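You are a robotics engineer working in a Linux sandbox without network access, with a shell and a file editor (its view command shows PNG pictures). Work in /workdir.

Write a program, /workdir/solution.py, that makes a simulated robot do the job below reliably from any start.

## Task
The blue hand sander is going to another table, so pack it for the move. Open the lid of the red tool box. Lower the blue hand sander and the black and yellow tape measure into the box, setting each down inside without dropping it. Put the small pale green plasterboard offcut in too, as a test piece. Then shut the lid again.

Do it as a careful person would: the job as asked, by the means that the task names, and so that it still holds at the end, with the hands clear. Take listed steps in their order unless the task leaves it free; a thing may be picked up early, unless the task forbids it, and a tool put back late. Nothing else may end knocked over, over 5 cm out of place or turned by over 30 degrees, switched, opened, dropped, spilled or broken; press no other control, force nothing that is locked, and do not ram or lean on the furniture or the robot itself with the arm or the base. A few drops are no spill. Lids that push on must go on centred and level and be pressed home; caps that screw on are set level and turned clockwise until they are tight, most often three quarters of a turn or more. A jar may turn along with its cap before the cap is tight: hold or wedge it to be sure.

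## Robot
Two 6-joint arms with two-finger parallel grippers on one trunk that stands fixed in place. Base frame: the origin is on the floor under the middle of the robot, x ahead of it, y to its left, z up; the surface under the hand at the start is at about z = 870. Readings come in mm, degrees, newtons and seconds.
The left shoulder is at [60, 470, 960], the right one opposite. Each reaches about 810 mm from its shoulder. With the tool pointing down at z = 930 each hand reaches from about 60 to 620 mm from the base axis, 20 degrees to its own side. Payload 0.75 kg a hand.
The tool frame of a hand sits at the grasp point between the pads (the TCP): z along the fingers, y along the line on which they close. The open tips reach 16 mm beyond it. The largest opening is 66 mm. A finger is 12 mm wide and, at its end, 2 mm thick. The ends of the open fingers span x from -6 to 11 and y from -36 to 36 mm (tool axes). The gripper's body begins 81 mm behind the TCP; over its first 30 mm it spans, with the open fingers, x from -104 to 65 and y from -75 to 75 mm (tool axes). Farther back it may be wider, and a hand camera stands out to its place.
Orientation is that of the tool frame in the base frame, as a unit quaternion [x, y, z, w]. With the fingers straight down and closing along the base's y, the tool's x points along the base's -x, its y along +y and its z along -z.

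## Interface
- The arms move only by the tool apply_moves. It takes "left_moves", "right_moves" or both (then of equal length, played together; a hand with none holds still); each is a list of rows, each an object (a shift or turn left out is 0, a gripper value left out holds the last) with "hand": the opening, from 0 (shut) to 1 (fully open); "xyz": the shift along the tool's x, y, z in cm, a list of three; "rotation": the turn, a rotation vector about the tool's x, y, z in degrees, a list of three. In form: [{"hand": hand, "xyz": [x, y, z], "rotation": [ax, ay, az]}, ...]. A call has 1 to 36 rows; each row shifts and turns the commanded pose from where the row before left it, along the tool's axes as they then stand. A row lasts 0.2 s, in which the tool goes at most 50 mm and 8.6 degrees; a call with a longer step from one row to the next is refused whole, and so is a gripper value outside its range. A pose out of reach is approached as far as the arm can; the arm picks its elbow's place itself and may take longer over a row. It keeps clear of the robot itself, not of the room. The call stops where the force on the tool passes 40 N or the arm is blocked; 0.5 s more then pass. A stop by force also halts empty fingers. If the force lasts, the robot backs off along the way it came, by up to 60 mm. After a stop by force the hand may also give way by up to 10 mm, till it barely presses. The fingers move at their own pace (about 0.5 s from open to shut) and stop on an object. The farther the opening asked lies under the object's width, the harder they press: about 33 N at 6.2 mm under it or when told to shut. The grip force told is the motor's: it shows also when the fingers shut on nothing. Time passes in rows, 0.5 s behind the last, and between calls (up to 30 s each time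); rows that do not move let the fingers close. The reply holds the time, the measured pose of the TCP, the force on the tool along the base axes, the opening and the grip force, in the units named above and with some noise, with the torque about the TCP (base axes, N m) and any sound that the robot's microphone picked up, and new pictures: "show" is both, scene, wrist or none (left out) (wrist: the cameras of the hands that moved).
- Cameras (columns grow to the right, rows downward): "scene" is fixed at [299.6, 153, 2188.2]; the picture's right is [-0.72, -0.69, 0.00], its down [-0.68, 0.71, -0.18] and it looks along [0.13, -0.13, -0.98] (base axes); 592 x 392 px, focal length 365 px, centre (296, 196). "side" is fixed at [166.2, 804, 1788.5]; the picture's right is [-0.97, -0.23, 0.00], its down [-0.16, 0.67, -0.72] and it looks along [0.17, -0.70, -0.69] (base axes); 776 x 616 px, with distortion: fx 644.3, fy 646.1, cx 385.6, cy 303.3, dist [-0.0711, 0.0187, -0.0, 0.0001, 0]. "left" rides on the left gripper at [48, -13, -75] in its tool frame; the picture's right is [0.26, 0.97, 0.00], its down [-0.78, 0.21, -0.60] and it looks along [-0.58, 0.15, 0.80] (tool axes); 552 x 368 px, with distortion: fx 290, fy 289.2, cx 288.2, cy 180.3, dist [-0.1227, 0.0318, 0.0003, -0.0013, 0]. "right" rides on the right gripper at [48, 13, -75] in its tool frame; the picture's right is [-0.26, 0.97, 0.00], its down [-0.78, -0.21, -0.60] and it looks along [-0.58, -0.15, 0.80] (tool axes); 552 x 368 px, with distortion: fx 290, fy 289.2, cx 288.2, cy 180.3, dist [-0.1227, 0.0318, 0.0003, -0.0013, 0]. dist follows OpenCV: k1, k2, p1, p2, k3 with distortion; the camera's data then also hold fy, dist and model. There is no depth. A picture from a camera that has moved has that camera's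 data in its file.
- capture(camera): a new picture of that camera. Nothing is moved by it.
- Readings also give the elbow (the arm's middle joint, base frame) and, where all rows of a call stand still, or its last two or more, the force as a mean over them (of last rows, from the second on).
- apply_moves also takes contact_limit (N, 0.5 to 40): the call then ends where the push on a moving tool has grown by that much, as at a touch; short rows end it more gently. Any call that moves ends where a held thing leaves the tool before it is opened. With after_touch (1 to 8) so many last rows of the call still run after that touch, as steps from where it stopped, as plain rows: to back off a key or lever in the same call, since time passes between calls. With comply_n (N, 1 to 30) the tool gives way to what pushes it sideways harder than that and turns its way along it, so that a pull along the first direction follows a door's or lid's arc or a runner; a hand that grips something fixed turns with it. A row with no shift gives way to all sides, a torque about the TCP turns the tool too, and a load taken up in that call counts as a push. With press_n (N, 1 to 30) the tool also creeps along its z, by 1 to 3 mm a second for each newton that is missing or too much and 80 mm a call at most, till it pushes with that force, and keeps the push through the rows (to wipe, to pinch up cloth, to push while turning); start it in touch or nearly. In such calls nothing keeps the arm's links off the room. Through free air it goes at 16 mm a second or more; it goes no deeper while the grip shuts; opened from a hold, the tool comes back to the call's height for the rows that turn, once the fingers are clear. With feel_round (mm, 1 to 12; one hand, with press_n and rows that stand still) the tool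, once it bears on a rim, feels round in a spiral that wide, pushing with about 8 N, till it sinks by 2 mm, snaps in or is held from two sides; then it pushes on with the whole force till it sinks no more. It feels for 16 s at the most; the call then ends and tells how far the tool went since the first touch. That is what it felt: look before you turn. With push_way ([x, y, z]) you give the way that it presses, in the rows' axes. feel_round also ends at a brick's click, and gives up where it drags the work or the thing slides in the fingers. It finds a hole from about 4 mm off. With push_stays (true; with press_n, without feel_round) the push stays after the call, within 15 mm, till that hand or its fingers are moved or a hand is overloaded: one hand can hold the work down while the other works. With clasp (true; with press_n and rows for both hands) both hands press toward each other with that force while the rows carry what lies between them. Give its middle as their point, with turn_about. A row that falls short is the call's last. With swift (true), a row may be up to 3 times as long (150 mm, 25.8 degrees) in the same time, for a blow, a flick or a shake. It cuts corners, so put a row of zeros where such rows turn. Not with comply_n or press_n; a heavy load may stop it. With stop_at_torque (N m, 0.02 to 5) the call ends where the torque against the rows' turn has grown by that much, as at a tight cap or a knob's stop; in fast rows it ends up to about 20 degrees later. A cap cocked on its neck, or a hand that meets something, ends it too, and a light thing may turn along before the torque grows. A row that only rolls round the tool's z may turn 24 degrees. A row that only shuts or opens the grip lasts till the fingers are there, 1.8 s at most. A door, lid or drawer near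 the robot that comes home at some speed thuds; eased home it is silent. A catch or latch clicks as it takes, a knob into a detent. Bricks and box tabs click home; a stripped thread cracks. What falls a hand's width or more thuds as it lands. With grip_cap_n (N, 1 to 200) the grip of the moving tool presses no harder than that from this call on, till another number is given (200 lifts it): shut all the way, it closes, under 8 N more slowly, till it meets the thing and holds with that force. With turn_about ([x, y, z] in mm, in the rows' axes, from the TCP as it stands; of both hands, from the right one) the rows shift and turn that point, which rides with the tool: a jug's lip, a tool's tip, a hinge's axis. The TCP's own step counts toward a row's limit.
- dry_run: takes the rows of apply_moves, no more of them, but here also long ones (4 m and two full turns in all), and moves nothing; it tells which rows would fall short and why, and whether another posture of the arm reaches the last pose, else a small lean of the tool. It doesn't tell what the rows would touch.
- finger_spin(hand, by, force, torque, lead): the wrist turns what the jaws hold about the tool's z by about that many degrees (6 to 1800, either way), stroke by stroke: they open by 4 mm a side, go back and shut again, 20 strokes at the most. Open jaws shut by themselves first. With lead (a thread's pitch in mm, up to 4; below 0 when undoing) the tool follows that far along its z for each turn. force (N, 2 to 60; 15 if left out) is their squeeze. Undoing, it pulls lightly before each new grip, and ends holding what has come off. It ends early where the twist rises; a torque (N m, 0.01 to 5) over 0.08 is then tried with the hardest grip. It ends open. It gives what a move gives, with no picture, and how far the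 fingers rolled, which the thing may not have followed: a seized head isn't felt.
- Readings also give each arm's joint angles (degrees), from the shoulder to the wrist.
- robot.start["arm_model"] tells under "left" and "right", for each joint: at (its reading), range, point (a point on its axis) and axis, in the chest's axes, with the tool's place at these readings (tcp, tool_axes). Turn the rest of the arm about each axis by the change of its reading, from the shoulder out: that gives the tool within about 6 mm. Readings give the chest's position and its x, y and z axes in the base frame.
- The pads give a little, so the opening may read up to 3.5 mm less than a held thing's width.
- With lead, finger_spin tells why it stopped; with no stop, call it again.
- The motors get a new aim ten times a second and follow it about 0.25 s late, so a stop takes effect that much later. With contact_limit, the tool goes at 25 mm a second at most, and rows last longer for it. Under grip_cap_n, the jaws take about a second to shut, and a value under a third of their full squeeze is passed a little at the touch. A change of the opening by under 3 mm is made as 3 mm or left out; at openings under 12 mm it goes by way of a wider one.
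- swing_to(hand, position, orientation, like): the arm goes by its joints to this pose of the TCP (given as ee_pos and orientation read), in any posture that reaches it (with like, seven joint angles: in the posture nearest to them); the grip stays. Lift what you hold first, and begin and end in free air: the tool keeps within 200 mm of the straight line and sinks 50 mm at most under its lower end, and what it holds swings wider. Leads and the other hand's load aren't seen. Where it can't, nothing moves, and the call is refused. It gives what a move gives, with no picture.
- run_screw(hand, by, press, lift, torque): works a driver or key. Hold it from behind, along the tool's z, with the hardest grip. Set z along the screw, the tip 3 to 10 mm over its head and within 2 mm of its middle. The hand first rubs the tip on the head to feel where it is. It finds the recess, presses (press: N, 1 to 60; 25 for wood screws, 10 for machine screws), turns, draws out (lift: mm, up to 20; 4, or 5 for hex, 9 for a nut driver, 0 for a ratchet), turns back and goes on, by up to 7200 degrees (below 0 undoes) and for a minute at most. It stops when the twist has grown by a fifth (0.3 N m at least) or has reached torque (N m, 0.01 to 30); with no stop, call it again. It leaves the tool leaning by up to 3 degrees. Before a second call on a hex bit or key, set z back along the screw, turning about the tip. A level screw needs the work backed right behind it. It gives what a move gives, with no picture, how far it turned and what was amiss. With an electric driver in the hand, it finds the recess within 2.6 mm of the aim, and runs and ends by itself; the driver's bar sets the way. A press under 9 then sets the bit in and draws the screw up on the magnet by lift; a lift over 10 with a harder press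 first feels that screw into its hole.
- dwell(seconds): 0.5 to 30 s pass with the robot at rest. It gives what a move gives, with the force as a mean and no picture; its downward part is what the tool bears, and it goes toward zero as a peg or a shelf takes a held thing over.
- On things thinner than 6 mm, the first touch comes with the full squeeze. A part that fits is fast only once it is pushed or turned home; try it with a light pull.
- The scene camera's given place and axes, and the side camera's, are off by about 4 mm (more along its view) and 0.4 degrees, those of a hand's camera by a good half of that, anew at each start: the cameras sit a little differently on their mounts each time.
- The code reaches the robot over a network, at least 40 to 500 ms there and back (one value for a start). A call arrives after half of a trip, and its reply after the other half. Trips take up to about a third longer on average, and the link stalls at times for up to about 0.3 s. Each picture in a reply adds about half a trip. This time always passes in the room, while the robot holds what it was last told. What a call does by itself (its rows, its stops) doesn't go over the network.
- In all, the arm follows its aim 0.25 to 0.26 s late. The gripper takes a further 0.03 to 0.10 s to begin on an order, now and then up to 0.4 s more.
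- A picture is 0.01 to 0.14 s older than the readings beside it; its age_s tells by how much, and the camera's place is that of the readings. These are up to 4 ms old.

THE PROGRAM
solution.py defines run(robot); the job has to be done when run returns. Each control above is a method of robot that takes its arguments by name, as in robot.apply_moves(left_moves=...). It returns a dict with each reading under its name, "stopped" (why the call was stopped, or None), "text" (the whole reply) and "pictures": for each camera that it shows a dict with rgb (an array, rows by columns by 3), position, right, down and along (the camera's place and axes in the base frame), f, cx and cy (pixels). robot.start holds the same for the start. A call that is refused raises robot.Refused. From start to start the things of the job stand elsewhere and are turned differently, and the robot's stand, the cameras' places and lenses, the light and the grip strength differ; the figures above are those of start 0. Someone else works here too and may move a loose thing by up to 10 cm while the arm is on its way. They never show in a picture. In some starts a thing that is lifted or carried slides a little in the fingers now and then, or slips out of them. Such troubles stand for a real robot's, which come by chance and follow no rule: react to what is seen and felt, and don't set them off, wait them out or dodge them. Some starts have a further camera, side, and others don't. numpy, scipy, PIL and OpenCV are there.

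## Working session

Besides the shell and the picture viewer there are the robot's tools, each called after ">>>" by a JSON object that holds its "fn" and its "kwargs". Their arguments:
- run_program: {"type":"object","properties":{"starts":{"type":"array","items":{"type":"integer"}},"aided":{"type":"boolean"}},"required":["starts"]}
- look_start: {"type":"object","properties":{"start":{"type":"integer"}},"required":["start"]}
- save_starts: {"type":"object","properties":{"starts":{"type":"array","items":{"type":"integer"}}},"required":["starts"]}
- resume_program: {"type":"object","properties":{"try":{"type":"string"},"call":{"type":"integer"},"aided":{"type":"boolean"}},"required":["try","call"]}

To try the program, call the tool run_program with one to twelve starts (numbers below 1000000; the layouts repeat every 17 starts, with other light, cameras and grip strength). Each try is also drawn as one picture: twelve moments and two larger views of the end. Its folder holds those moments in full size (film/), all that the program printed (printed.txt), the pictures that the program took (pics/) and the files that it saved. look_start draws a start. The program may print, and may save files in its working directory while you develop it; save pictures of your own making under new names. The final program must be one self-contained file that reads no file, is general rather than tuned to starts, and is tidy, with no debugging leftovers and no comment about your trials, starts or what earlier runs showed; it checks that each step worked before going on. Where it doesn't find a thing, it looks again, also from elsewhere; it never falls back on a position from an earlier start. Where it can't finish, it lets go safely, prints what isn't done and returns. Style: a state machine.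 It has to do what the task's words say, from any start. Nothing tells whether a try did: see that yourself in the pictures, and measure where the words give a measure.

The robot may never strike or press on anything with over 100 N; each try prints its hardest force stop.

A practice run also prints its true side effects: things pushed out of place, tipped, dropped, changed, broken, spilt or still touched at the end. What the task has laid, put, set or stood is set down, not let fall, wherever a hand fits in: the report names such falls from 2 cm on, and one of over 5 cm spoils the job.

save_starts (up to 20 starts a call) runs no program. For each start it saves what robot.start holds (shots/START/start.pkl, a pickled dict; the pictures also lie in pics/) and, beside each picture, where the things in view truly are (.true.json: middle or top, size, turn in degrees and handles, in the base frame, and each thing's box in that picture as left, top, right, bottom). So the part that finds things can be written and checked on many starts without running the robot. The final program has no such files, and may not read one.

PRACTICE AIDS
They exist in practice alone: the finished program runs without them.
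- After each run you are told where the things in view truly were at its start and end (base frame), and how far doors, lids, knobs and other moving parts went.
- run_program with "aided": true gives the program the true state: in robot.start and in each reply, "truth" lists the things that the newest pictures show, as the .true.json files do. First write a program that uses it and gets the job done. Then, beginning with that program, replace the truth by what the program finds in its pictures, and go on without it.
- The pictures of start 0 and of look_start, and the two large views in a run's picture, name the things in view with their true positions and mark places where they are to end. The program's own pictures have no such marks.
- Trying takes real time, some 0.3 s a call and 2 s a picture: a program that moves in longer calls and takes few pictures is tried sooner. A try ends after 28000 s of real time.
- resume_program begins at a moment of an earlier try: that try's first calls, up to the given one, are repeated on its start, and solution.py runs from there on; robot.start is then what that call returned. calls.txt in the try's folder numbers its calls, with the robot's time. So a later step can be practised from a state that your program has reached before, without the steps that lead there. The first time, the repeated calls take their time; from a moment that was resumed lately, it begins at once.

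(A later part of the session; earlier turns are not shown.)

```bash
cd /workdir && cat src/10_geometry.py src/20_kinematics.py src/30_vision.py
```

```text
"""Pack the hand sander, the tape measure and the plasterboard offcut into the red tool box.

The right hand raises the lid by its carrying handle, the left hand takes it by a side wall and
swings it open; shutting runs the other way round. Things are found by fitting their outlines in
the fixed cameras, and again in the hand's camera just before each grasp. Lengths are in mm,
angles in degrees, and poses are 4 x 4 matrices (or stacks of them) in the base frame.
"""
import itertools
import math

import cv2
import numpy as np
from scipy.spatial.transform import Rotation

# ---------------------------------------------------------------------------- geometry

X, Y, Z = np.eye(3)
inverse = np.linalg.inv


def length(vector):
    return np.linalg.norm(vector, axis=-1)


def unit(vector):
    return np.asarray(vector, float) / length(vector)[..., None]


def shift(vector):
    pose = np.tile(np.eye(4), np.shape(vector)[:-1] + (1, 1))
    pose[..., :3, 3] = vector
    return pose


def spin(axis, angle=1.0):
    """A turn by the rotation vector axis * angle."""
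    vector = np.asarray(axis, float) * np.asarray(angle, float)[..., None]
    pose = shift(np.zeros_like(vector))
    turns = Rotation.from_rotvec(vector.reshape(-1, 3), degrees=True).as_matrix()
    pose[..., :3, :3] = turns.reshape(vector.shape + (3,))
    return pose


def position(pose):
    return pose[..., :3, 3]


def rotation(pose):
    return Rotation.from_matrix(pose[..., :3, :3]).as_rotvec(degrees=True)


def heading(vector):
    return np.degrees(np.arctan2(vector[..., 1], vector[..., 0]))


def aimed(point, z, y):
    """The tool at a point, with its fingers along z, closing as nearly along y as they can."""
    z = unit(z)
    y = unit(y - z * (y @ z))
    pose = shift(point)
    pose[:3, :3] = np.column_stack([np.cross(y, z), y, z])
    return pose


def turned(pose, turn):
    """A pose turned about its own origin, in the axes of the base."""
    return shift(position(pose)) @ turn @ shift(-position(pose)) @ pose


def placed(points, pose):
    return points @ np.swapaxes(pose[..., :3, :3], -1, -2) + pose[..., None, :3, 3]


def between(a, b, step=20.0, turn=5.0):
    """Poses on the straight way from a (left out) to b."""
    way, twist = position(b) - position(a), rotation(inverse(a) @ b)
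    count = max(1, math.ceil(max(length(way) / step, length(twist) / turn)))
    shares = np.arange(1, count + 1) / count
    return shift(way * shares[:, None]) @ a @ spin(twist, shares)


def grid(*values):
    return np.array(list(itertools.product(*values)), float)


def ring(radius, start=0, end=360, count=25):
    angles = np.radians(np.linspace(start, end, count))
    return radius * np.column_stack([np.cos(angles), np.sin(angles)])


def prism(outline, axis, *levels):
    """Points of a flat outline, repeated at the given levels along one axis."""
    return np.vstack([np.insert(outline, axis, level, axis=1) for level in levels])


def rounded_rectangle(centre, half, radius):
    corners = ((1, 1), (-1, 1), (-1, -1), (1, -1))
    return np.vstack([centre + (np.array(half) - radius) * corner + ring(radius, 90 * k, 90 * k + 90, 5)
                      for k, corner in enumerate(corners)])


# ---------------------------------------------------------------------------- the arm's build

SHOULDERS = {"left": np.array([60.0, 470, 960]), "right": np.array([60.0, -470, 960])}
UPPER_ARM, FOREARM, HAND = 305.9, 300.0, 200.0
EASY_REACH, FULL_REACH = 584.0, 598.0
LOWEST_JOINTS = np.array([-165, -85, 0, -165, 14, -160])
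HIGHEST_JOINTS = np.array([165, 75, 155, 165, 120, 160])
OPEN_GAP = 66.0


def wrist_of(tool):
    return position(tool) - HAND * tool[..., :3, 2]


def joints_of(shoulder, tool):
    """Azimuth, lean of the upper arm, bend of the elbow and the three wrist angles."""
    wrist = wrist_of(tool) - shoulder
    bend = np.arccos(np.clip((length(wrist) ** 2 - UPPER_ARM ** 2 - FOREARM ** 2) / (2 * UPPER_ARM * FOREARM), -1, 1))
    lean = (np.arctan2(length(wrist[..., :2]), wrist[..., 2])
            - np.arctan2(FOREARM * np.sin(bend), UPPER_ARM + FOREARM * np.cos(bend)))
    azimuth, lean, bend = heading(wrist), np.degrees(lean), np.degrees(bend)
    rest = spin(Y, -lean - bend) @ spin(Z, -azimuth) @ tool
    return np.stack([azimuth, lean, bend, heading(rest[..., :3, 2]),
                     np.degrees(np.arccos(np.clip(rest[..., 2, 2], -1, 1))),
                     heading(rest[..., 2, :3] * (-1, 1, 1))], axis=-1)


def elbow_of(shoulder, joints):
    return shift(shoulder) @ spin(Z, joints[..., 0]) @ spin(Y, joints[..., 1]) @ shift(UPPER_ARM * Z)


def tool_of(shoulder, joints):
    wrist = elbow_of(shoulder, joints) @ spin(Y, joints[..., 2]) @ shift(FOREARM * Z)
    return wrist @ spin(Z, joints[..., 3]) @ spin(Y, joints[..., 4]) @ spin(Z, joints[..., 5]) @ shift(HAND * Z)


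def slack(shoulder, tool):
    """How far inside its range of easy postures the arm is; below 0 the pose is out of reach."""
    joints = joints_of(shoulder, tool)
    room = np.minimum(joints - LOWEST_JOINTS, HIGHEST_JOINTS - joints).min(axis=-1)
    return np.minimum(room, EASY_REACH + 1 - length(wrist_of(tool) - shoulder))


def leaned(shoulder, tool, reach=EASY_REACH):
    """The pose, with the tool leaned about its grasp point as far as it takes to reach it."""
    back, to_shoulder = -tool[..., :3, 2], shoulder - position(tool)
    far = length(to_shoulder)
    allowed = np.arccos(np.clip((far ** 2 + HAND ** 2 - reach ** 2) / (2 * HAND * far), -1, 1))
    angle = np.arccos(np.clip(np.sum(back * to_shoulder, axis=-1) / far, -1, 1))
    return turned(tool, spin(unit(np.cross(back, to_shoulder) + 1e-9), np.degrees(np.maximum(angle - allowed, 0))))


def finger(gap, sign, depths):
    """Corners of a finger in the tool frame, at these depths behind its tip."""
    corners = np.vstack([grid((-2 - 0.1 * d, 8.4 + 0.22 * d), (0, 2 + 0.38 * d), (16 - d,)) for d in depths])
    return (corners + gap / 2 * Y) * (1, sign, 1)


# ---------------------------------------------------------------------------- vision

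# Each colour measure is higher on the thing than around it, by about the given contrast.
COLOURS = {
    "red": (lambda r, g, b: (r - g - 0.7 * np.maximum(g - b, 0)) / (r + 15), 0.14),
    "dark red": (lambda r, g, b: -np.log(r + 15), 0.10),
    "brick": (lambda r, g, b: (r - g) / (r + 15), 0.07),
    "blue": (lambda r, g, b: (b - r) / (np.maximum(b, r) + 15), 0.25),
    "green": (lambda r, g, b: np.maximum(g - r - np.maximum(b - g, 0), -0.02 * g) / (g + 15), 0.06),
    "not brown": (lambda r, g, b: np.minimum(g - r, 0) / (r + 15), 0.08),
    "yellow": (lambda r, g, b: (g - b - np.maximum(r - 1.35 * g, 0)) / (r + 40), 0.20),
    "black": (lambda r, g, b: -np.log(b + 15), 0.30),
}


class View:
    """One picture with its camera, whose given pose is moved by the correction. doubt tells how
    far off the view may put a thing: along x, y and z, and turned about them."""

    def __init__(self, picture, correction, doubt):
        self.rgb = cv2.GaussianBlur(np.asarray(picture["rgb"], np.float32), (0, 0), 0.7)
        self.position = position(correction @ shift(picture["position"]))
        self.axes = correction[:3, :3] @ np.column_stack([picture["right"], picture["down"], picture["along"]])
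        self.doubt = doubt
        self.focal = np.array([picture["f"], picture.get("fy", picture["f"])], float)
        self.centre = np.array([picture["cx"], picture["cy"]], float)
        self.lens = np.array(picture.get("dist", np.zeros(5)), float)
        self.size = np.array(self.rgb.shape[1::-1])
        self.hidden = np.zeros(self.rgb.shape[:2], np.uint8)
        self.colours = {}

    def colour(self, name):
        if name not in self.colours:
            self.colours[name] = COLOURS[name][0](*cv2.split(self.rgb))
        return self.colours[name]

    def local(self, points):
        return (points - self.position) @ self.axes

    def pixels(self, local):
        x, y = (local[:, :2] / np.maximum(local[:, 2:], 1.0)).T
        k1, k2, p1, p2, k3 = self.lens
        rr = x * x + y * y
        scale = 1 + rr * (k1 + rr * (k2 + rr * k3))
        bent = np.column_stack([x * scale + 2 * p1 * x * y + p2 * (rr + 2 * x * x),
                                y * scale + p1 * (rr + 2 * y * y) + 2 * p2 * x * y])
        return self.centre + self.focal * bent

    def reach(self, point, distance):
        """How many pixels a distance spans at a point."""
        return min(60, math.ceil(distance * self.focal[0] / length(point - self.position)))

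    def on_level(self, pixels, z):
        """Where the rays through these pixels meet the level z."""
        camera = np.array([[self.focal[0], 0, self.centre[0]], [0, self.focal[1], self.centre[1]], [0, 0, 1]])
        flat = cv2.undistortPoints(np.array(pixels, float).reshape(-1, 1, 2), camera, self.lens)[:, 0]
        rays = np.column_stack([flat, np.ones(len(flat))]) @ self.axes.T
        return self.position + rays * ((z - self.position[2]) / np.minimum(rays[:, 2:], -1e-3))

    def look_up(self, layer, pixels):
        column, row = np.clip(np.round(pixels), 0, self.size - 1).astype(int).T
        return layer[row, column]

    def shows(self, pixels):
        return np.all((pixels > 1) & (pixels < self.size - 2), axis=1) & (self.look_up(self.hidden, pixels) == 0)

    def share_shown(self, points):
        return self.shows(self.pixels(self.local(points))).mean()

    def colour_at(self, name, points):
        return self.look_up(self.colour(name), self.pixels(self.local(points)))

    def outline(self, points, spacing):
        """Samples on the outline of a convex body, as rows of weights on its points, in two
        slightly offset sets whose difference runs clockwise round the body."""
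        local = self.local(points)
        ahead = np.flatnonzero(local[:, 2] > 10 + 0.25 * np.hypot(local[:, 0], local[:, 1]))
        if len(ahead) < 3:
            return np.zeros((2, 0, len(points)))
        flat = local[ahead, :2] / local[ahead, 2:] * self.focal
        hull = cv2.convexHull(flat.astype(np.float32), returnPoints=False)[:, 0]
        after = np.roll(hull, -1)
        lengths = length(flat[after] - flat[hull]) + 1e-6
        marks = np.arange(spacing / 2, lengths.sum(), spacing)
        edge = np.searchsorted(np.cumsum(lengths), marks)
        share = 1 - (np.cumsum(lengths)[edge] - marks) / lengths[edge]
        first, second = ahead[hull[edge]], ahead[after[edge]]
        share = share * local[first, 2] / (share * local[first, 2] + (1 - share) * local[second, 2])
        weights = np.zeros((2, len(marks), len(points)))
        for layer, t in zip(weights, (share, share + 1e-3)):
            layer[np.arange(len(marks)), first] += 1 - t
            layer[np.arange(len(marks)), second] += t
        return weights

    def hide(self, points, margin):
        samples = self.outline(points, 8)[0]
        if len(samples) > 2:
            polygon = np.round(self.pixels(self.local(samples @ points))).astype(np.int32)
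            cv2.fillPoly(self.hidden, [polygon], 1)
            cv2.polylines(self.hidden, [polygon], True, 1, 2 * margin)

    def edges(self, points, colour, reach, spacing):
        """Seeks, within reach pixels of a body's outline, where the colour drops off outward."""
        here, beside = self.outline(points, spacing)
        pixels = self.pixels(self.local(here @ points))
        along = self.pixels(self.local(beside @ points)) - pixels
        normals = np.column_stack([along[:, 1], -along[:, 0]]) / (np.hypot(*along.T)[:, None] + 1e-12)
        seen = self.shows(pixels)
        here, pixels, normals = here[seen], pixels[seen], normals[seen]
        if not len(here):
            return here, pixels, normals, np.zeros(0)
        width = max(2, reach // 4)
        steps = np.arange(-reach - width, reach + width + 1)
        track = pixels[:, None] + normals[:, None] * steps[:, None]
        profile = cv2.remap(self.colour(colour), track.astype(np.float32), None, cv2.INTER_LINEAR)
        blind = ~self.shows(track.reshape(-1, 2)).reshape(profile.shape)
        kernel = np.r_[np.ones(width), 0, -np.ones(width)][None] / width
        drop = cv2.filter2D(profile, -1, kernel)[:, width:-width] / COLOURS[colour][1]
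        drop[cv2.dilate(blind.astype(np.uint8), np.ones((1, 2 * width + 1)))[:, width:-width] > 0] = 0
        steps = steps[width:-width]
        best = np.argmax(drop * np.exp(-0.7 * (steps / reach) ** 2), axis=1)
        rows = np.arange(len(best))
        for _ in range(2):
            best = np.clip(best, 1, len(steps) - 2)
            best += np.argmax([drop[rows, best + k] for k in (-1, 0, 1)], axis=0) - 1
        best = np.clip(best, 1, len(steps) - 2)
        before, peak, after = (drop[rows, best + k] for k in (-1, 0, 1))
        offset = steps[best] + np.clip((after - before) / (2 * np.maximum(2 * peak - before - after, 1e-6)), -1, 1)
        return here, pixels + normals * offset[:, None], normals, np.clip(peak, 0, 1) ** 2

    def blobs(self, colour, threshold, z):
        """Patches of a colour, each as points on the level z, with its area there."""
        mask = (self.colour(colour) > threshold) & (self.hidden == 0)
        count, labels, stats, _ = cv2.connectedComponentsWithStats(mask.astype(np.uint8))
        for k in range(1, count):
            if stats[k, cv2.CC_STAT_AREA] >= 4:
                points = self.on_level(np.argwhere(labels == k)[:, ::-1], z)
                ray = np.median(points, axis=0) - self.position
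                yield points, len(points) * length(ray) ** 3 / abs(ray[2]) / self.focal.prod()


class Fit:
    """Adjusts the parameters of a model till its outlines lie on the edges in a view.

    model(x) gives a list of (points of a convex body, colour); guess and doubt are the mean and
    the spread of what is known beforehand. quality is the share of the outline that was matched.
    """

    def __init__(self, view, model, guess, doubt, reach, spacing=3.0):
        self.x = guess = np.array(guess, float)
        doubt = np.array(doubt, float)
        self.quality = self.matched = 0.0
        tolerance = max(1.5, spacing / 3)
        reaches = [math.ceil(tolerance + 1)] * 2
        while reaches[0] < reach:
            reaches.insert(0, math.ceil(reaches[0] * 1.5))
        for reach in [reaches[0]] + reaches:
            found = [view.edges(points, colour, reach, spacing) for points, colour in model(self.x)]
            targets, normals, strength = (np.concatenate([f[k] for f in found]) for k in (1, 2, 3))
            if len(targets) < 8:
                self.quality = self.matched = 0.0
                return

            def misses(x):
                points = np.vstack([f[0] @ body for f, (body, _) in zip(found, model(x))])
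                return np.sum((view.pixels(view.local(points)) - targets) * normals, axis=1)

            miss = misses(self.x)
            slopes = np.column_stack([(misses(self.x + 0.01 * e) - miss) / 0.01 for e in np.eye(len(guess))])
            step = np.zeros(len(guess))
            for scale in np.array([1.0, 0.5, 0.3, 0.25]) * reach:
                weights = strength / (1 + ((miss + slopes @ step) / scale) ** 2) ** 2 / (0.4 * reach + 0.6) ** 2
                self.certainty = slopes.T @ (slopes * weights[:, None]) + np.diag(doubt ** -2)
                step = np.linalg.solve(self.certainty, (guess - self.x) / doubt ** 2 - slopes.T @ (weights * miss))
            self.x = self.x + step
            self.matched = float(np.sum(strength / (1 + ((miss + slopes @ step) / tolerance) ** 4)))
            self.quality = self.matched / len(targets)
            self.marks = targets, strength, miss + slopes @ step


def quality(fit):
    return fit.quality
```

```bash
cd /workdir && cat src/40_things.py src/50_room.py
```

```text
# ---------------------------------------------------------------------------- the things

TABLE = 870.0
FIXED_CAMERA_DOUBT = (20, 20, 1, 0.2, 0.2, 15)
HAND_CAMERA_DOUBT = (15, 15, 6, 2.5, 2.5, 10)
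LOAD_DOUBT = (12, 12, 8, 5, 5, 4)


def nudged(pose, x):
    return shift(x[:3]) @ turned(pose, spin(x[3:6]))


def on_table(point, yaw):
    return shift([point[0], point[1], TABLE]) @ spin(Z, yaw)


def in_work_area(point):
    return 200 < point[0] < 900 and abs(point[1]) < 750


def long_heading(points):
    spread = np.cov(points[:, :2].T)
    return math.degrees(math.atan2(2 * spread[0, 1], spread[0, 0] - spread[1, 1])) / 2


class Thing:
    """A thing to pack. Its frame has the origin under its middle, x along it and z up.

    parts are its coloured convex bodies; it is sought as a patch of one colour, given as
    (colour, threshold, middle of the patch, least area, largest area), and may lie at any of the
    yaws to that patch. A fit counts from the least quality on. The fingers close along y, where it
    is width thick, in one of the grasps; unless it is round there, they square it up. Its berth
    is its place in the box, if it has one.
    """

    def __init__(self, name, blocks, parts, patch, yaws, least_quality, width, grasps, berth=None, is_round=False):
        self.name, self.blocks, self.parts = name, blocks, parts
        self.patch, self.yaws, self.least_quality = patch, yaws, least_quality
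        self.width, self.grasps, self.berth, self.is_round = width, grasps, berth, is_round
        self.low, self.high = np.min(blocks, axis=(0, 1)), np.max(blocks, axis=(0, 1))
        self.flat, self.opening = self.high[2] < 20, min(width + 22, OPEN_GAP)
        self.pose, self.found, self.packed, self.shifts, self.falls = None, False, False, 0, 0

    def corners(self):
        """Points all round its foot and along its top."""
        along = np.linspace(self.low[0], self.high[0], 2 + int(self.high[0] / 15))
        return np.vstack([grid(along, (self.low[1], 0, self.high[1]), (0,)), grid(along, (0,), (self.high[2],))])

    def tipping(self, grasp):
        """By how much the closing fingers tip it about its x."""
        return 0 if self.is_round else np.degrees(np.arctan(grasp[..., 2, 1] / grasp[..., 1, 1]))

    def fit(self, view, seed, distance):
        """The fit that starts from a pose which may be off by the distance."""
        fit = Fit(view, lambda x: [(placed(points, nudged(seed, x)), colour) for points, colour in self.parts],
                  np.zeros(6), view.doubt, view.reach(position(seed), distance), view.reach(position(seed), 3) + 1)
        fit.pose = nudged(seed, fit.x)
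        return fit

    def seeds(self, view):
        """Rough poses for each patch of the thing's colour."""
        colour, threshold, middle, least, most = self.patch
        return [on_table(points.mean(axis=0), long_heading(points) + yaw) @ shift([-middle[0], 0, 0])
                for points, area in view.blobs(colour, threshold, TABLE + middle[2])
                if least < area < most and in_work_area(points.mean(axis=0)) for yaw in self.yaws]

    def search(self, view):
        """The best fit anywhere in the view, or None."""
        fits = [self.fit(view, seed, 25) for seed in self.seeds(view)]
        return max((fit for fit in fits if fit.quality > max(self.least_quality, 0.55)
                    and view.share_shown(placed(self.corners(), fit.pose)) > 0.6), key=quality, default=None)


def grasps_at(point, beyond, rolls):
    """Tool poses from above, pitched and rolled about a point that lies this far beyond the TCP."""
    roll, pitch, flip = grid(rolls, range(-48, 49, 6), (0, 180)).T
    return shift(point) @ spin(X, roll) @ spin(Y, 180 + pitch) @ spin(Z, flip) @ shift(-beyond * Z)


def things_to_pack():
    handle = prism(ring(15) + (0, 68), 0, -85, 28.6)
    plate = grid((-86, 85), (-40, 40), (0, 10))
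    case = np.vstack([prism(np.vstack([ring(34, 0, 180, 11) + (0, 32), grid((-35, 35), (0, 20))]), 1, -14.5, 14.5),
                      prism(ring(26, count=13) + (0, 32), 1, -17, 17)])
    slab = grid((-35, 35), (-25, 25), (0, 12))
    return [
        Thing("hand sander", [((-86, -40, 0), (86, 40, 11)), ((-86, -15, 0), (58, 15, 83))],
              [(handle, "blue"), (plate, "brick")], ("blue", 0.2, (-28, 0, 70), 1000, 9000), (0, 180), 0.6,
              30, grasps_at((-10, 0, 68), -3, range(-30, 31, 10)), berth=(-35, 85), is_round=True),
        Thing("tape measure", [((-36, -17, 0), (36, 17, 45)), ((-26, -17, 0), (26, 17, 67))],
              [(case, "black")], ("yellow", 0.28, (0, 0, 45), 30, 4000), (0, 45, 90, 135), 0.42,
              33, grasps_at((0, 0, 41), 6, range(-20, 21, 10)), berth=(40, -25)),
        Thing("plasterboard offcut", [((-35, -25, 0), (35, 25, 12))],
              [(slab[1::2], "green"), (slab, "not brown")], ("green", 0.04, (0, 0, 14), 1000, 6000), (0, 60, 120), 0.45,
              50, grasps_at((0, 0, 3), 13, (0,)))]


class Box:
    """The tool box. Its frame has the origin under its middle, x towards the hinge and z up.
    The lid's frame lies in the hinge and has the same axes while the lid is shut."""

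    HINGE = shift([107, 0, 124])
    RIM, FLOOR, OPEN = 123, 5, 105
    BODY = np.vstack([prism(rounded_rectangle((0, 0), (96.5, 193.5), 16), 2, 0),
                      prism(rounded_rectangle((0, 0), (105, 198), 16), 2, RIM)])
    LID = np.vstack([prism(rounded_rectangle((-107, 0), (104.5 - inset, 198.5 - inset), max(16 - inset, 1)), 2, z)
                     for inset, z in ((0, 0), (0, 39.5), (5, 51.5), (17, 56.5))])
    PATCHES = [grid((-171, -43), (99 * sign, 179 * sign), (56.5,)) for sign in (1, -1)]

    def __init__(self, pose, angle):
        self.pose, self.angle = pose, angle

    def lid(self, angle=None):
        return self.pose @ self.HINGE @ spin(Y, self.angle if angle is None else angle)

    def covers(self, point):
        return bool(np.all(np.abs(position(inverse(self.pose) @ shift(point))[:2]) < (100, 195)))

    def fit(self, view, distance, angle_doubt):
        """The fit that starts from this box, which may be off by the distance."""
        top_shows = position(inverse(self.lid()) @ shift(view.position))[2] > 90

        def moved(x):
            return Box(nudged(self.pose, x), self.angle + x[6])

        def model(x):
            box = moved(x)
            lid = box.lid()
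            return ([(placed(self.LID, lid), "red")]
                    + [(placed(patch, lid), "dark red") for patch in self.PATCHES if top_shows]
                    + ([(placed(self.BODY, box.pose), "black")] if self.angle > 60 else []))

        middle = position(self.pose @ shift(150 * Z))
        fit = Fit(view, model, np.zeros(7), view.doubt + (angle_doubt,), view.reach(middle, distance), 5)
        fit.box = moved(fit.x)
        return fit

    @classmethod
    def fits(cls, view, angles):
        """The fits that start from each large red patch, with the lid at each of the angles."""
        for angle in angles:
            middle = position(cls(np.eye(4), angle).lid() @ shift([-107, 0, 35]))
            for points, area in view.blobs("red", 0.36, TABLE + middle[2]):
                if area > 12000 and in_work_area(points.mean(axis=0)):
                    corners = cv2.boxPoints(cv2.minAreaRect(points[:, :2].astype(np.float32)))
                    side = max(np.diff(corners[:3], axis=0), key=length)
                    seed = on_table(corners.mean(axis=0), heading(side) % 180 - 90) @ shift([-middle[0], 0, 0])
                    yield cls(seed, angle).fit(view, 35, 4)


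# ---------------------------------------------------------------------------- planning

LOOK = shift([18, 0, -70])
SAFE_MARGIN, FAIR_MARGIN, TIGHT_MARGIN, GRAZING_MARGIN = 20.0, 13.0, 5.0, -10.0
ENTRY_HEIGHT, LIFT_HEIGHT, RELEASE_PLAY, DRAG_GAP = 160, 70, 18, 33
FINGER_BALLS = np.array([(2, 1, 11, 5), (2, 3, -2, 7), (-5, 7, -22, 9), (11, 7, -22, 9),
                         (-13, 11, -45, 11), (20, 11, -45, 11), (-13, 11, -68, 11), (20, 11, -68, 11)], float)
BODY_BALLS = np.vstack([grid((-12, 12), range(-62, 63, 31), (-94,), (13,)), grid((51,), (-13, 13), (-80,), (16,)),
                        [(40, 0, -102, 14), (-80, 0, -122, 29), (-48, 0, -135, 26)],
                        grid((0,), (0,), (-125, -165, -205), (38,))])


class Room:
    """What an arm has to keep clear of, as blocks given by a pose and two opposite corners."""

    def __init__(self, box, blocks):
        lid = box.lid()
        walls = [(box.pose @ spin(Z, yaw + turn) @ shift(inside * X) @ spin(Y, lean), (0, -half, 0), (9, half, Box.RIM))
                 for yaw, inside, lean, half in ((0, 92, 3.7, 200), (90, 189, 2.3, 108)) for turn in (0, 180)]
        blocks = blocks + walls + [(lid, (-214, -199, 0), (0, 199, 57)), (lid, (-120, -80, 57), (-94, 80, 87)),
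                                   (lid, (-222, -148, -25), (-208, 148, 20))]
        self.box = box
        self.blocks = [(inverse(pose), np.add(low, high) / 2, np.subtract(high, low) / 2) for pose, low, high in blocks]

    def distance(self, points):
        nearest = np.full(points.shape[:-1], np.inf)
        for into_block, middle, half in self.blocks:
            outside = np.abs(placed(points, into_block) - middle) - half
            nearest = np.minimum(nearest, length(np.maximum(outside, 0)) + np.minimum(outside.max(axis=-1), 0))
        return nearest

    def clearance(self, shoulder, tools, gap, load=None, floor=None):
        """For each tool pose, the least distance of hand, forearm and load (points in the tool
        frame) from the blocks. The body is to clear the table, or everything the given floor."""
        fingers = np.vstack([(FINGER_BALLS + (0, gap / 2, 0, 0)) * (1, sign, 1, 1) for sign in (1, -1)])
        balls = np.vstack([BODY_BALLS, fingers])
        wrist = wrist_of(tools)[..., None, :]
        elbow = position(elbow_of(shoulder, joints_of(shoulder, tools)))[..., None, :]
        forearm = wrist + (elbow - wrist) * np.linspace(0.2, 1, 5)[:, None]
        points = [forearm, placed(balls[:, :3], tools)] + ([] if load is None else [placed(load, tools)])
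        points = np.concatenate(points, axis=-2)
        radii = np.zeros(points.shape[-2])
        radii[:5 + len(balls)] = np.r_[[36] * 5, balls[:, 3]]
        height = points[..., 2] - radii
        height = height[..., :5 + len(BODY_BALLS)] - TABLE if floor is None else height - floor
        return np.minimum((self.distance(points) - radii).min(axis=-1), height.min(axis=-1))

    def margin(self, shoulder, tools, gap, load=None):
        """The clearance, or something far below zero where a pose is out of reach."""
        return self.clearance(shoulder, tools, gap, load) - 1000 * (slack(shoulder, tools) < 0)


def raised(shoulder, tool, heights):
    """The tool at each of the heights above its pose, leaned where the reach calls for it."""
    return np.stack([leaned(shoulder, shift(height * Z) @ tool) for height in heights])


def way_in(shoulder, tool):
    return raised(shoulder, tool, range(ENTRY_HEIGHT, 0, -20))


def way_out(shoulder, tool):
    return raised(shoulder, tool @ shift(-35 * Z), range(0, ENTRY_HEIGHT - 30, 20))


def comfort(margin, least):
    """Rates a margin: each millimetre counts most while there are few, and none once it is ample."""
    return np.where(margin < least, -np.inf, -np.maximum(SAFE_MARGIN + 8 - margin, 0) ** 2 / 12)


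def ease(shoulder, tools):
    """Rates postures: upright, well within reach, and with the wrist near its middle."""
    ratings = np.full(len(tools), -np.inf)
    near = length(wrist_of(tools) - shoulder) <= EASY_REACH
    if near.any():
        tilt = np.degrees(np.arccos(np.clip(-tools[near, 2, 2], -1, 1)))
        room, roll = slack(shoulder, tools[near]), joints_of(shoulder, tools[near])[:, 5]
        ratings[near] = np.where(room < 0, -np.inf, 0.3 * np.minimum(room, 20) - tilt ** 2 / 250 - np.abs(roll) / 60)
    return ratings


def rate_grasps(shoulder, room, thing, least):
    tools = thing.pose @ thing.grasps
    way = np.stack([tools, tools @ shift(-35 * Z), tools @ LOOK, *raised(shoulder, tools, (35, 70, 130))])
    margin = room.margin(shoulder, way, thing.opening).min(axis=0)
    return comfort(margin, least) + ease(shoulder, tools) - 2.5 * np.abs(thing.tipping(thing.grasps))


def spots_in_box(room, thing):
    """Poses on the box's floor with their ratings, which fall with the distance from its berth."""
    x, y, yaw = grid(range(-45, 46, 10), range(-145, 146, 10), range(0, 360, 15)).T
    spots = room.box.pose @ shift(np.column_stack([x, y, x * 0 + Box.FLOOR])) @ spin(Z, yaw)
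    free = room.distance(placed(thing.corners(), spots)).min(axis=-1)
    astray = 0 if thing.berth is None else np.hypot(x - thing.berth[0], y - thing.berth[1])
    return spots, comfort(free + 8, TIGHT_MARGIN) - 0.8 * astray


def spots_on_table(room, thing, side, view):
    """Poses beside the box with their ratings. Best are those with space all round, where the
    view is even in brightness, as on a bare table."""
    places = grid(range(380, 501, 30), side * np.arange(220, 581, 30), (TABLE,))
    around = np.linspace(-1, 1, 13) * (thing.high[0] + 25)
    patches = places[:, None] + grid(around, around, (0,))
    doubts = [view.colour_at("black", patch).std() if view.share_shown(patch) == 1 else 0.15 for patch in patches]
    spots = (shift(places)[:, None] @ spin(Z, np.arange(0, 360, 30))).reshape(-1, 4, 4)
    free = room.distance(placed(thing.corners(), spots)).min(axis=-1)
    gone = length(position(spots) - position(thing.pose))
    return spots, np.where((free > 40) & (gone > 40), 0.2 * np.minimum(free, 130) - 60 * np.repeat(doubts, 12), -np.inf)


def best_placing(shoulder, room, thing, grasps, grasp_ratings, spots, spot_ratings, least):
    """The best pair of a grasp and a spot to put the thing down on with the least margin, or None."""
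    ratings = spot_ratings[:, None] + grasp_ratings
    spot, grasp = np.nonzero(np.isfinite(ratings))
    tools = spots[spot] @ grasps[grasp]
    ratings = ratings[spot, grasp] + ease(shoulder, tools)
    best, best_rating = None, -np.inf
    for batch in np.array_split(np.argsort(-ratings), 1 + len(ratings) // 200):
        if not len(batch) or ratings[batch[0]] <= best_rating:
            break
        margin = room.margin(shoulder, tools[batch], thing.width + RELEASE_PLAY)
        hopeful = ratings[batch] + comfort(margin, least) > best_rating
        batch, margin = batch[hopeful], margin[hopeful]
        if len(batch):
            load = placed(thing.corners(), inverse(grasps[grasp[batch]]))
            entering = room.margin(shoulder, way_in(shoulder, tools[batch]), thing.width, load)
            leaving = room.margin(shoulder, way_out(shoulder, tools[batch]), thing.width + RELEASE_PLAY)
            rating = ratings[batch] + comfort(np.vstack([margin, entering, leaving]).min(axis=0), least)
            if rating.max() > best_rating:
                choice, best_rating = batch[np.argmax(rating)], rating.max()
                best = grasps[grasp[choice]], spots[spot[choice]]
    return best


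def best_drag(shoulder, room, thing, least):
    """Where to hook the fingertips over the far edge of a flat thing (in its frame) and how to
    pull, or None. A hook beside the middle mostly turns the thing, but needs less reach."""
    middle = position(thing.pose)
    way, tilt, beside, far = grid(heading(shoulder - middle) + np.arange(-70, 71, 10), range(0, 53, 4),
                                  range(-40, 41, 20), range(50, 131, 20)).T
    along = shift(middle) @ spin(Z, way)
    ahead, aside = np.moveaxis((inverse(thing.pose) @ along)[:, :2, :2], 2, 0)
    to_sides = [(thing.high[:2] + np.sign(ahead) * aside * tip[:, None]) / (np.abs(ahead) + 1e-9)
                for tip in (beside - DRAG_GAP / 2, beside + DRAG_GAP / 2)]
    behind = np.min(to_sides, axis=2).max(axis=0) + 8
    tools = along @ shift(3 * Z - behind[:, None] * X + beside[:, None] * Y) @ spin(Y, 180 + tilt) @ spin(Z, 180)
    tools, pulls = tools @ shift(-13 * Z), along[:, :3, 0] * far[:, None]
    still_far = np.maximum(length((middle + pulls - shoulder)[:, :2]) - 540, 0)
    ratings = ease(shoulder, tools) - 0.3 * still_far - 0.02 * np.abs(far - 80) - 1.2 * np.abs(beside)
    hooked = np.isfinite(ratings) & (np.abs(beside) - DRAG_GAP / 2 < np.abs(aside) @ thing.high[:2] - 10)
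    if not hooked.any():
        return None
    tools, pulls, ratings = tools[hooked], pulls[hooked], ratings[hooked]
    slides = [shift(pulls * share) for share in np.linspace(0, 1, 5)]
    path = [slide @ tools for slide in slides] + [*raised(shoulder, tools, (40,)), look_pose(middle, tools)]
    margin = np.minimum(room.margin(shoulder, np.stack(path), DRAG_GAP).min(axis=0),
                        room.distance(placed(thing.corners(), np.stack(slides[2:]) @ thing.pose)).min(axis=(0, 2)))
    best = np.argmax(ratings + comfort(margin, least))
    return (inverse(thing.pose) @ tools[best], pulls[best]) if margin[best] >= least else None


def look_pose(point, tool):
    """The tool, turned as it is, where its camera has a good view of a point."""
    return shift(point - position(tool)) @ tool @ shift(-15 * Z) @ LOOK


def overview(shoulder, point, distance):
    """The steepest pose within easy reach from which the hand's camera faces a point."""
    seen_at = np.array([48, 0, -75]) + distance * unit([-0.47, 0, 0.88])
    tools = (shift(point) @ spin(Z, heading(point - shoulder)) @ spin(Y, 180 - np.arange(0, 60, 2))) @ shift(-seen_at)
    return tools[np.argmax(np.minimum(slack(shoulder, tools), 12))]


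def free_way(shoulder, room, start, goal, gap, load):
    """Tool poses along the shortest way by the joints, over a few raised points, that keeps clear."""
    def detours(tool):
        here = position(tool)
        moves = grid((0, 70, 140, 210), (0, 80), np.maximum(TABLE + np.array([130, 210, 290, 370]) - here[2], 0))
        moves = moves @ np.array([unit((shoulder - here) * (1, 1, 0)), unit(shoulder * Y), Z])
        points = leaned(shoulder, shift(np.unique(moves, axis=0)) @ tool)
        return [[]] + [[point] for point in points[slack(shoulder, points) >= 0]]

    def effort(joints):
        return np.abs(np.diff(joints, axis=0) * (1.5, 1.5, 1, 0.7, 0.7, 0.6)).max(axis=1)

    def cost(way):
        height = 0 if load is None else position(way)[:, 2].max()
        return effort(joints_of(shoulder, way)).sum() + 3 * len(way) + 0.4 * height

    ways = [np.array([start, *first, *second, goal]) for first in detours(start) for second in detours(goal)]
    best, least_lack = None, 8.0
    for way in sorted(ways, key=cost):
        joints = joints_of(shoulder, way)
        steps = [np.linspace(a, b, int(far / 4) + 2)[1:] for a, b, far in zip(joints, joints[1:], effort(joints))]
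        tools = tool_of(shoulder, np.vstack([joints[:1], *steps]))
        clearance = room.clearance(shoulder, tools, gap, load, TABLE + 45)
        gone = np.r_[0, np.cumsum(length(np.diff(position(tools), axis=0)))]
        wanted = np.minimum(clearance[0] + 0.15 * gone, clearance[-1] + 0.15 * (gone[-1] - gone))
        lack = np.max(np.minimum(wanted - 3, SAFE_MARGIN + 10) - clearance)
        if lack < least_lack:
            best, least_lack = tools[1:], lack
        if lack <= 0:
            break
    return best
```

```bash
cd /workdir && cat src/60_arm.py && sed -n 1,260p src/70_job.py
```

```text
# ---------------------------------------------------------------------------- driving an arm


class Setback(Exception):
    """A step did not go as planned."""


def usual_trailing(lean):
    """By how much each joint trails its command while its angle falls, and while it grows."""
    return np.array([[-0.2, -1.1 - 0.024 * lean, -0.4, -0.3, -0.4, -0.3],
                     [0.1, 0.5 - 0.007 * lean, 0.4, 0.4, 0.3, 0.2]])


class Arm:
    """One arm. Its readings are off by errors of the wrist joints and of the shoulder's place,
    which it learns from a look at the box. Its commands lead each joint by what friction and sag
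    take away; that depends on whether the joint's angle is growing."""

    def __init__(self, robot, side):
        self.robot, self.side = robot, side
        self.sign = 1 if side == "left" else -1
        self.shoulder, self.joint_errors = SHOULDERS[side], np.zeros(6)
        self.calibrated = False
        self.read(robot.start)
        self.forget_goal()
        self.home, self.home_posture = self.goal, self.posture

    def read(self, reply):
        point, quaternion, angles = (reply[f"{self.side}_{name}"] for name in ("ee_pos", "orientation", "joint angles"))
        self.posture = {"position": point, "orientation": quaternion, "like": angles}
        self.reading = shift(point) @ spin(Rotation.from_quat(quaternion).as_rotvec(degrees=True))
        self.wrist_flipped = angles[5] < 0
        self.gap = reply[f"{self.side}_finger_gap"]
        self.upward_force = reply[f"{self.side}_wrist_force"][2]
        self.report = reply.get("text", "")

    def forget_goal(self):
        self.command, self.goal = self.reading, self.pose()
        self.growing, self.more_trailing = np.full(6, 0.5), np.zeros((2, 6))

    def pose(self):
        return tool_of(self.shoulder, joints_of(SHOULDERS[self.side], self.reading) + self.joint_errors)

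    def above(self, pose):
        return position(self.pose())[2] - position(pose)[2]

    def links(self):
        """The corners of the hand and the arm, as a few convex bodies."""
        tool = self.pose()
        joints = self.shoulder, position(elbow_of(self.shoulder, joints_of(self.shoulder, tool))), wrist_of(tool)
        cube = grid((-45, 45), (-45, 45), (-45, 45))
        hand = grid((-104, 65), (-40, 40), (-200, -75)), grid((-25, 25), (-75, 75), (-105, 0))
        return [np.vstack([cube + a, cube + b]) for a, b in zip(joints, joints[1:])] + [placed(part, tool) for part in hand]

    def calibrate(self, true_pose):
        """Takes the hand's true pose at the present reading."""
        self.shoulder = SHOULDERS[self.side] + wrist_of(true_pose) - wrist_of(self.reading)
        self.joint_errors = joints_of(self.shoulder, true_pose) - joints_of(SHOULDERS[self.side], self.reading)
        self.goal, self.calibrated = true_pose, True

    def send(self, rows, **options):
        """Plays the rows; tells whether their poses were all within reach."""
        reply = self.robot.apply_moves(**{f"{self.side}_moves": rows}, **options)
        self.read(reply)
        if reply["stopped"]:
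            self.forget_goal()
            raise Setback(f"the {self.side} arm was stopped ({reply['stopped']})")
        reached = "out of reach" not in self.report
        if not reached:
            self.swing_to(self.posture)
        return reached

    def swing_to(self, posture):
        """Goes to a posture by the joints, which also makes its command known again."""
        self.read(self.robot.swing_to(hand=self.side, **posture))
        self.forget_goal()

    def joints_for(self, goal):
        return joints_of(self.shoulder, leaned(self.shoulder, goal, FULL_REACH))

    def joint_misses(self):
        return self.joints_for(self.goal) - joints_of(self.shoulder, self.pose())

    def push(self, *goals, step=20.0):
        """Goes straight from goal to goal, by at most step millimetres a row."""
        way = [self.goal]
        for goal in goals:
            way.extend(between(way[-1], goal, step, step / 4.5))
        postures = self.joints_for(np.array(way)) - self.joint_errors
        rows = []
        for last, joints in zip(postures, postures[1:]):
            self.growing = np.clip(self.growing + 2 * (joints - last), 0, 1)
            falling, growing = usual_trailing(joints[1]) + self.more_trailing
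            aim = tool_of(SHOULDERS[self.side], joints + falling + self.growing * (growing - falling))
            for part in between(self.command, aim, 45, 8):
                change = inverse(self.command) @ part
                rows.append({"xyz": (position(change) / 10).tolist(), "rotation": rotation(change).tolist()})
                self.command = part
        self.goal = way[-1]
        for first in range(0, len(rows), 36):
            if not self.send(rows[first:first + 36]):
                raise Setback(f"the {self.side} arm fell short")

    def move(self, *goals, step=20.0):
        """Like push, but with nothing in the way, so that the next move can make up for the miss."""
        self.push(*goals, step=step)
        shares = np.array([1 - self.growing, self.growing])
        self.more_trailing = np.clip(self.more_trailing + 0.9 * shares * self.joint_misses(), -3, 3)

    def settle(self, within=2.5):
        """Brings the hand to its goal."""
        for _ in range(4):
            miss = inverse(self.goal) @ self.pose()
            if length(position(miss)) < within and length(rotation(miss)) < 2:
                return
            misses = self.joint_misses()
            self.growing = np.where(np.abs(misses) > 0.25, misses > 0, self.growing)
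            self.move(self.goal)

    def relax(self):
        """Stops pressing on what the hand touches."""
        self.goal = self.pose()
        self.push(self.goal)

    def blocked(self):
        """Whether something has held the hand up on its way down."""
        return self.above(self.goal) > 6 and self.upward_force > 12

    def land(self, goal, spare=14.0):
        """Comes down to a goal, and on in small steps till the hand or its load rests on something.
        Tells how far above the goal that was."""
        self.push(shift(spare * Z) @ goal, step=8)
        heights = [np.inf] * 3
        for _ in range(20):
            heights.append(self.above(goal))
            lag = position(self.reading)[2] - position(self.command)[2]
            felt = heights[-3] - heights[-1] < 3 and self.upward_force > 11
            stalled = heights[-4] - heights[-1] < 2.5 and lag > 5
            if felt or stalled or lag > 18:
                self.relax()
                return heights[-1]
            self.push(shift(-3 * Z) @ self.goal)
        raise Setback(f"the {self.side} hand found nothing to rest on")

    def wait(self):
        self.send([{}, {}])

    def grip(self, gap, force=200):
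        self.send([{"hand": float(np.clip(gap / OPEN_GAP, 0, 1))}, {}], grip_cap_n=force)

    def view(self, doubt=HAND_CAMERA_DOUBT):
        picture = self.robot.capture(camera=self.side)["pictures"][self.side]
        view = View(picture, self.pose() @ inverse(self.reading), doubt)
        for sign in (1, -1):
            view.hide(placed(finger(self.gap, sign, range(0, 80, 15)), self.pose()), 12)
        return view


# ---------------------------------------------------------------------------- the job

HANDOVER_ANGLE, PINCH_ANGLE, NEARLY_OPEN = 21.0, 52.0, 101.0
HANDLE_GAP, LID_GAP, LID_PINCH, ENTRY_DROP = 56.0, 50.0, 7.0, 34.0
MOST_SETBACKS, MOST_DEAD_ENDS, MOST_STEPS = 12, 2, 150


def handle_grips(sign):
    """Ways to hold the carrying handle from one side, in the lid's frame."""
    return np.array([turned(aimed((-110, 38 * sign, 74), (0, -sign * math.sin(tilt), -math.cos(tilt)), sign * X),
                            spin(Y, -roll)) for tilt in np.radians((30, 40, 50)) for roll in (8, 16)])


def under_lid(box, sign, angle, drop=16.0):
    """A level hand astride the lid's side wall, with one finger this far under its front edge."""
    edge = position(box.lid(angle) @ shift([-211, 196 * sign, 0]))
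    return shift(edge - position(box.pose)) @ box.pose @ aimed((25, 0, -drop), X, Y)


def astride_open_lid(box, sign):
    wall = position(box.lid(Box.OPEN) @ shift([-178, 196 * sign, 10]))
    return shift(wall - position(box.pose)) @ box.pose @ aimed((0, 0, 0), X, Y)


def lid_angle(box, hold, pose):
    """The lid's angle when the hand that has this hold on it, in the lid's frame, is at the pose."""
    (x0, _, z0), (x, _, z) = position(hold), position(inverse(box.lid(0)) @ pose)
    return math.degrees(math.atan2(z, -x) - math.atan2(z0, -x0))


def steps(start, end, step):
    return np.linspace(start, end, int(abs(end - start) / step) + 2)[1:]


class Job:
    """The state machine. Each state does one step, checks it and returns the next state."""

    def __init__(self, robot):
        self.robot = robot
        self.arms = [Arm(robot, side) for side in SHOULDERS]
        self.things = things_to_pack()
        self.box, self.scene, self.clutter, self.dead_ends = None, None, [], 0
        self.lifter = self.helper = self.handle_grip = self.handle_hold = self.held_box = None
        self.lid_holders = set()
        self.arm = self.thing = self.grasp = self.spot = self.pull = self.least_margin = None
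        self.into_box = self.holding = False

    def run(self):
        state, setbacks = self.survey, 0
        for _ in range(MOST_STEPS):
            try:
                state = state()
            except (Setback, self.robot.Refused) as setback:
                print(f"{state.__name__}: {setback}")
                state, setbacks = self.recover, setbacks + 1
            if state is None:
                return
            if setbacks > MOST_SETBACKS:
                break
        self.give_up()

    # ------------------------------------------------------------------ looking

    def fixed_view(self, camera="scene"):
        view = View(self.robot.capture(camera=camera)["pictures"][camera], np.eye(4), FIXED_CAMERA_DOUBT)
        for arm in self.arms:
            for link in arm.links():
                view.hide(link, 1)
        return view

    def views(self):
        """Ever more views: the fixed cameras, the hands over the places where missing things were
        last, and then the hands all over the table."""
        self.scene = self.fixed_view()
        yield self.scene
        if "side" in self.robot.start["pictures"]:
            yield self.fixed_view("side")
        for thing in self.things:
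            if not thing.found and thing.pose is not None:
                arm = self.nearest_arm(thing)
                self.travel(arm, overview(arm.shoulder, position(thing.pose), 300))
                yield arm.view()
        for x, y in ((400, 420), (620, 400), (400, 600), (500, 180), (250, 280)):
            for arm in self.arms:
                if self.box or y > 300:
                    self.travel(arm, overview(arm.shoulder, np.array([x, y * arm.sign, TABLE]), 400))
                    yield arm.view()
            yield self.fixed_view()

    def find_box(self, view, angles=(0, Box.OPEN)):
        fits = [self.box.fit(view, 15, 6)] if self.box else []
        if not fits or fits[0].quality < 0.7:
            fits += Box.fits(view, angles)
        best = max((fit for fit in fits if fit.quality > 0.45), key=lambda fit: fit.matched, default=None)
        if best is None:
            return False
        box = best.box
        for rest in (0, Box.OPEN):
            if abs(box.angle - rest) < 6:
                box = Box(Box(box.pose, rest).fit(view, 8, 0.01).box.pose, rest)
        pose = on_table(position(box.pose), heading(box.pose[:3, 0]))
        for thing in self.things:
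            if thing.packed:
                thing.pose = pose @ inverse(self.box.pose) @ thing.pose
        self.box = Box(pose, box.angle)
        return True

    def confirm_box(self):
        """Makes sure that the box is still where it was while an arm came near."""
        before = self.box
        if not self.find_box(self.fixed_view(), (before.angle,)):
            raise Setback("the box is not to be seen")
        if length(placed(Box.BODY, self.box.pose) - placed(Box.BODY, before.pose)).max() > 20:
            raise Setback("the box has moved")

    def find_thing(self, thing, view):
        """Whether the view shows the thing; one that is packed need not show."""
        fit = thing.search(view)
        pose = fit and on_table(position(fit.pose), heading(fit.pose[:3, 0]))
        if fit and not self.box.covers(position(pose)):
            thing.pose, thing.packed, thing.falls = pose, False, 0
            return True
        inside = [seed for seed in thing.seeds(view) if self.box.angle > 60 and self.box.covers(position(seed))]
        if inside and not thing.packed:
            thing.pose = shift(Box.FLOOR * Z) @ (pose if fit else inside[0])
            thing.packed, thing.falls = True, thing.falls + 1
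        return thing.packed

    def find_clutter(self, view):
        """Notes where other bright red things stand tall on the table."""
        self.clutter = []
        for points, area in view.blobs("red", 0.5, TABLE):
            foot = points[view.colour_at("red", points + 50 * Z) > 0.5]
            if area > 1000 and len(foot) > 10 and length(foot - position(self.box.pose)).min() > 300:
                middle, (long, wide), yaw = cv2.minAreaRect(foot[:, :2].astype(np.float32))
                self.clutter.append((on_table(middle, yaw), (-long / 2, -wide / 2, 0), (long / 2, wide / 2, 175)))

    def view_of_lid(self, arm):
        self.travel(arm, overview(arm.shoulder, position(self.box.lid() @ shift([-107, 95 * arm.sign, 57])), 285))
        return arm.view()

    def box_as_seen(self, arm):
        """The box, shifted so that the lid's handle is where this hand sees it."""
        view = self.view_of_lid(arm)
        fit = max((Box(self.box.pose, self.box.angle + more).fit(view, 20, 3) for more in (-4, 0, 4)),
                  key=lambda fit: fit.matched)
        seen, expected = (position(box.lid(fit.box.angle) @ self.handle_grip) for box in (fit.box, self.box))
        if fit.quality < 0.35 or length(seen - expected) > 30:
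            raise Setback("the lid is not where it was expected")
        return Box(shift(seen - expected) @ self.box.pose, fit.box.angle)

    def sight(self, arm, thing):
        """Corrects the thing's pose by the hand's camera; tells how far it was off."""
        view, before = arm.view(), thing.pose
        fit = max((thing.fit(view, before, distance) for distance in (8, 20)), key=quality)
        other = thing.search(view)
        if other and other.quality > fit.quality + 0.1 and length(position(other.pose) - position(before)) < 140:
            fit = other
        if fit.quality < thing.least_quality:
            raise Setback(f"the {thing.name} is not where it was expected")
        middle = shift(thing.high[2] * 0.7 * Z)
        thing.pose = shift(position(fit.pose @ middle)) @ spin(Z, heading(fit.pose[:3, 0])) @ inverse(middle)
        return max(length(position(thing.pose) - position(before)), length(rotation(inverse(thing.pose) @ before)))

    def load_has_slid(self):
        """Looks at the thing in the hand, and corrects the grasp if it lies well off it."""
        view, expected = self.arm.view(LOAD_DOUBT), self.arm.pose() @ inverse(self.grasp)
        fit = max((self.thing.fit(view, expected, distance) for distance in (6, 15)), key=quality)
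        slide = position(inverse(expected) @ fit.pose) * (1, 0, 1)
        if fit.quality < 0.6 or length(slide) < 8:
            return False
        self.grasp = shift(-slide) @ self.grasp
        return True

    # ------------------------------------------------------------------ planning

    def room(self, arm, without=None, angle=None):
        blocks = self.clutter + [(other.pose(), (-104, -75, -240), (65, 75, 16)) for other in self.arms if other is not arm]
        for thing in self.things:
            if thing is not without and thing.pose is not None:
                blocks += [(thing.pose, low, high) for low, high in thing.blocks]
        return Room(Box(self.box.pose, self.box.angle if angle is None else angle), blocks)

    def travel(self, arm, goal):
        """Takes the hand, with what it holds, to a pose by a free way."""
        loaded = self.holding and arm is self.arm
        load = placed(self.thing.corners(), inverse(self.grasp)) if loaded else None
        way = [goal]
        if self.box:
            way = free_way(arm.shoulder, self.room(arm, self.thing if loaded else None), arm.goal, goal, arm.gap, load)
        if way is None:
            raise Setback(f"the {arm.side} arm has no free way")
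        arm.more_trailing = np.zeros((2, 6))
        arm.move(*way, step=20 if loaded else 30)

    def park(self):
        for arm in self.arms:
            if arm.wrist_flipped:
                arm.swing_to(arm.home_posture)
            if length(position(arm.goal) - position(arm.home)) > 30:
                self.travel(arm, arm.home)

    def nearest_arm(self, thing):
        return min(self.arms, key=lambda arm: length(arm.shoulder - position(thing.pose)))

    def plan_placing(self, thing, into_box, least, grasp=None):
        """A grasp (if none is given) and a spot in the box or beside it, or None."""
        arm = self.nearest_arm(thing) if grasp is None else self.arm
        room, open_room = self.room(arm, thing), self.room(arm, thing, Box.OPEN)
        if into_box:
            room, spots = open_room, spots_in_box(open_room, thing)
        else:
            spots = spots_on_table(open_room, thing, arm.sign, self.scene)
        grasps = (thing.grasps, rate_grasps(arm.shoulder, room, thing, least)) if grasp is None else (grasp[None], [0])
        return best_placing(arm.shoulder, room, thing, *grasps, *spots, least)

    def first_awkward(self, things, least):
        """Rehearses the packing; gives the first thing that can't go straight into the box."""
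        poses = [thing.pose for thing in things]
        awkward = None
        for thing in things:
            plan = self.plan_placing(thing, True, least)
            if plan is None:
                awkward = thing
                break
            thing.pose = plan[1]
        for thing, pose in zip(things, poses):
            thing.pose = pose
        return awkward

    def choose_move(self, thing, into_box, least):
        """Plans to pack a thing, or else to set it aside or draw it nearer; tells whether it can."""
        arm = self.nearest_arm(thing)
        self.arm, self.thing, self.into_box, self.least_margin, self.pull = arm, thing, into_box, least, None
        self.grasp, self.spot = self.plan_placing(thing, into_box, least) or (None, None)
        if self.grasp is None and thing.flat and not into_box:
            self.grasp, self.pull = best_drag(arm.shoulder, self.room(arm, thing), thing, least) or (None, None)
        return self.grasp is not None

    def choose_shift(self, awkward, least):
        """Plans to shift an awkward thing, or another that hinders this; tells whether it can."""
        if self.choose_move(awkward, False, least):
            return True
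        for other in self.things:
            if other is not awkward and not other.packed and other.shifts < 2:
                pose, other.pose = other.pose, None
                hinders = self.choose_move(awkward, False, least)
                other.pose = pose
                if hinders and self.choose_move(other, False, least):
                    return True
        return False

    def choose_retaking(self):
        """Plans to take up a thing that fell into the box, to set it down properly; tells whether it can."""
        for thing in self.things:
            if 0 < thing.falls <= 2 and self.choose_move(thing, True, TIGHT_MARGIN):
                thing.packed = False
                return True
        return False
```

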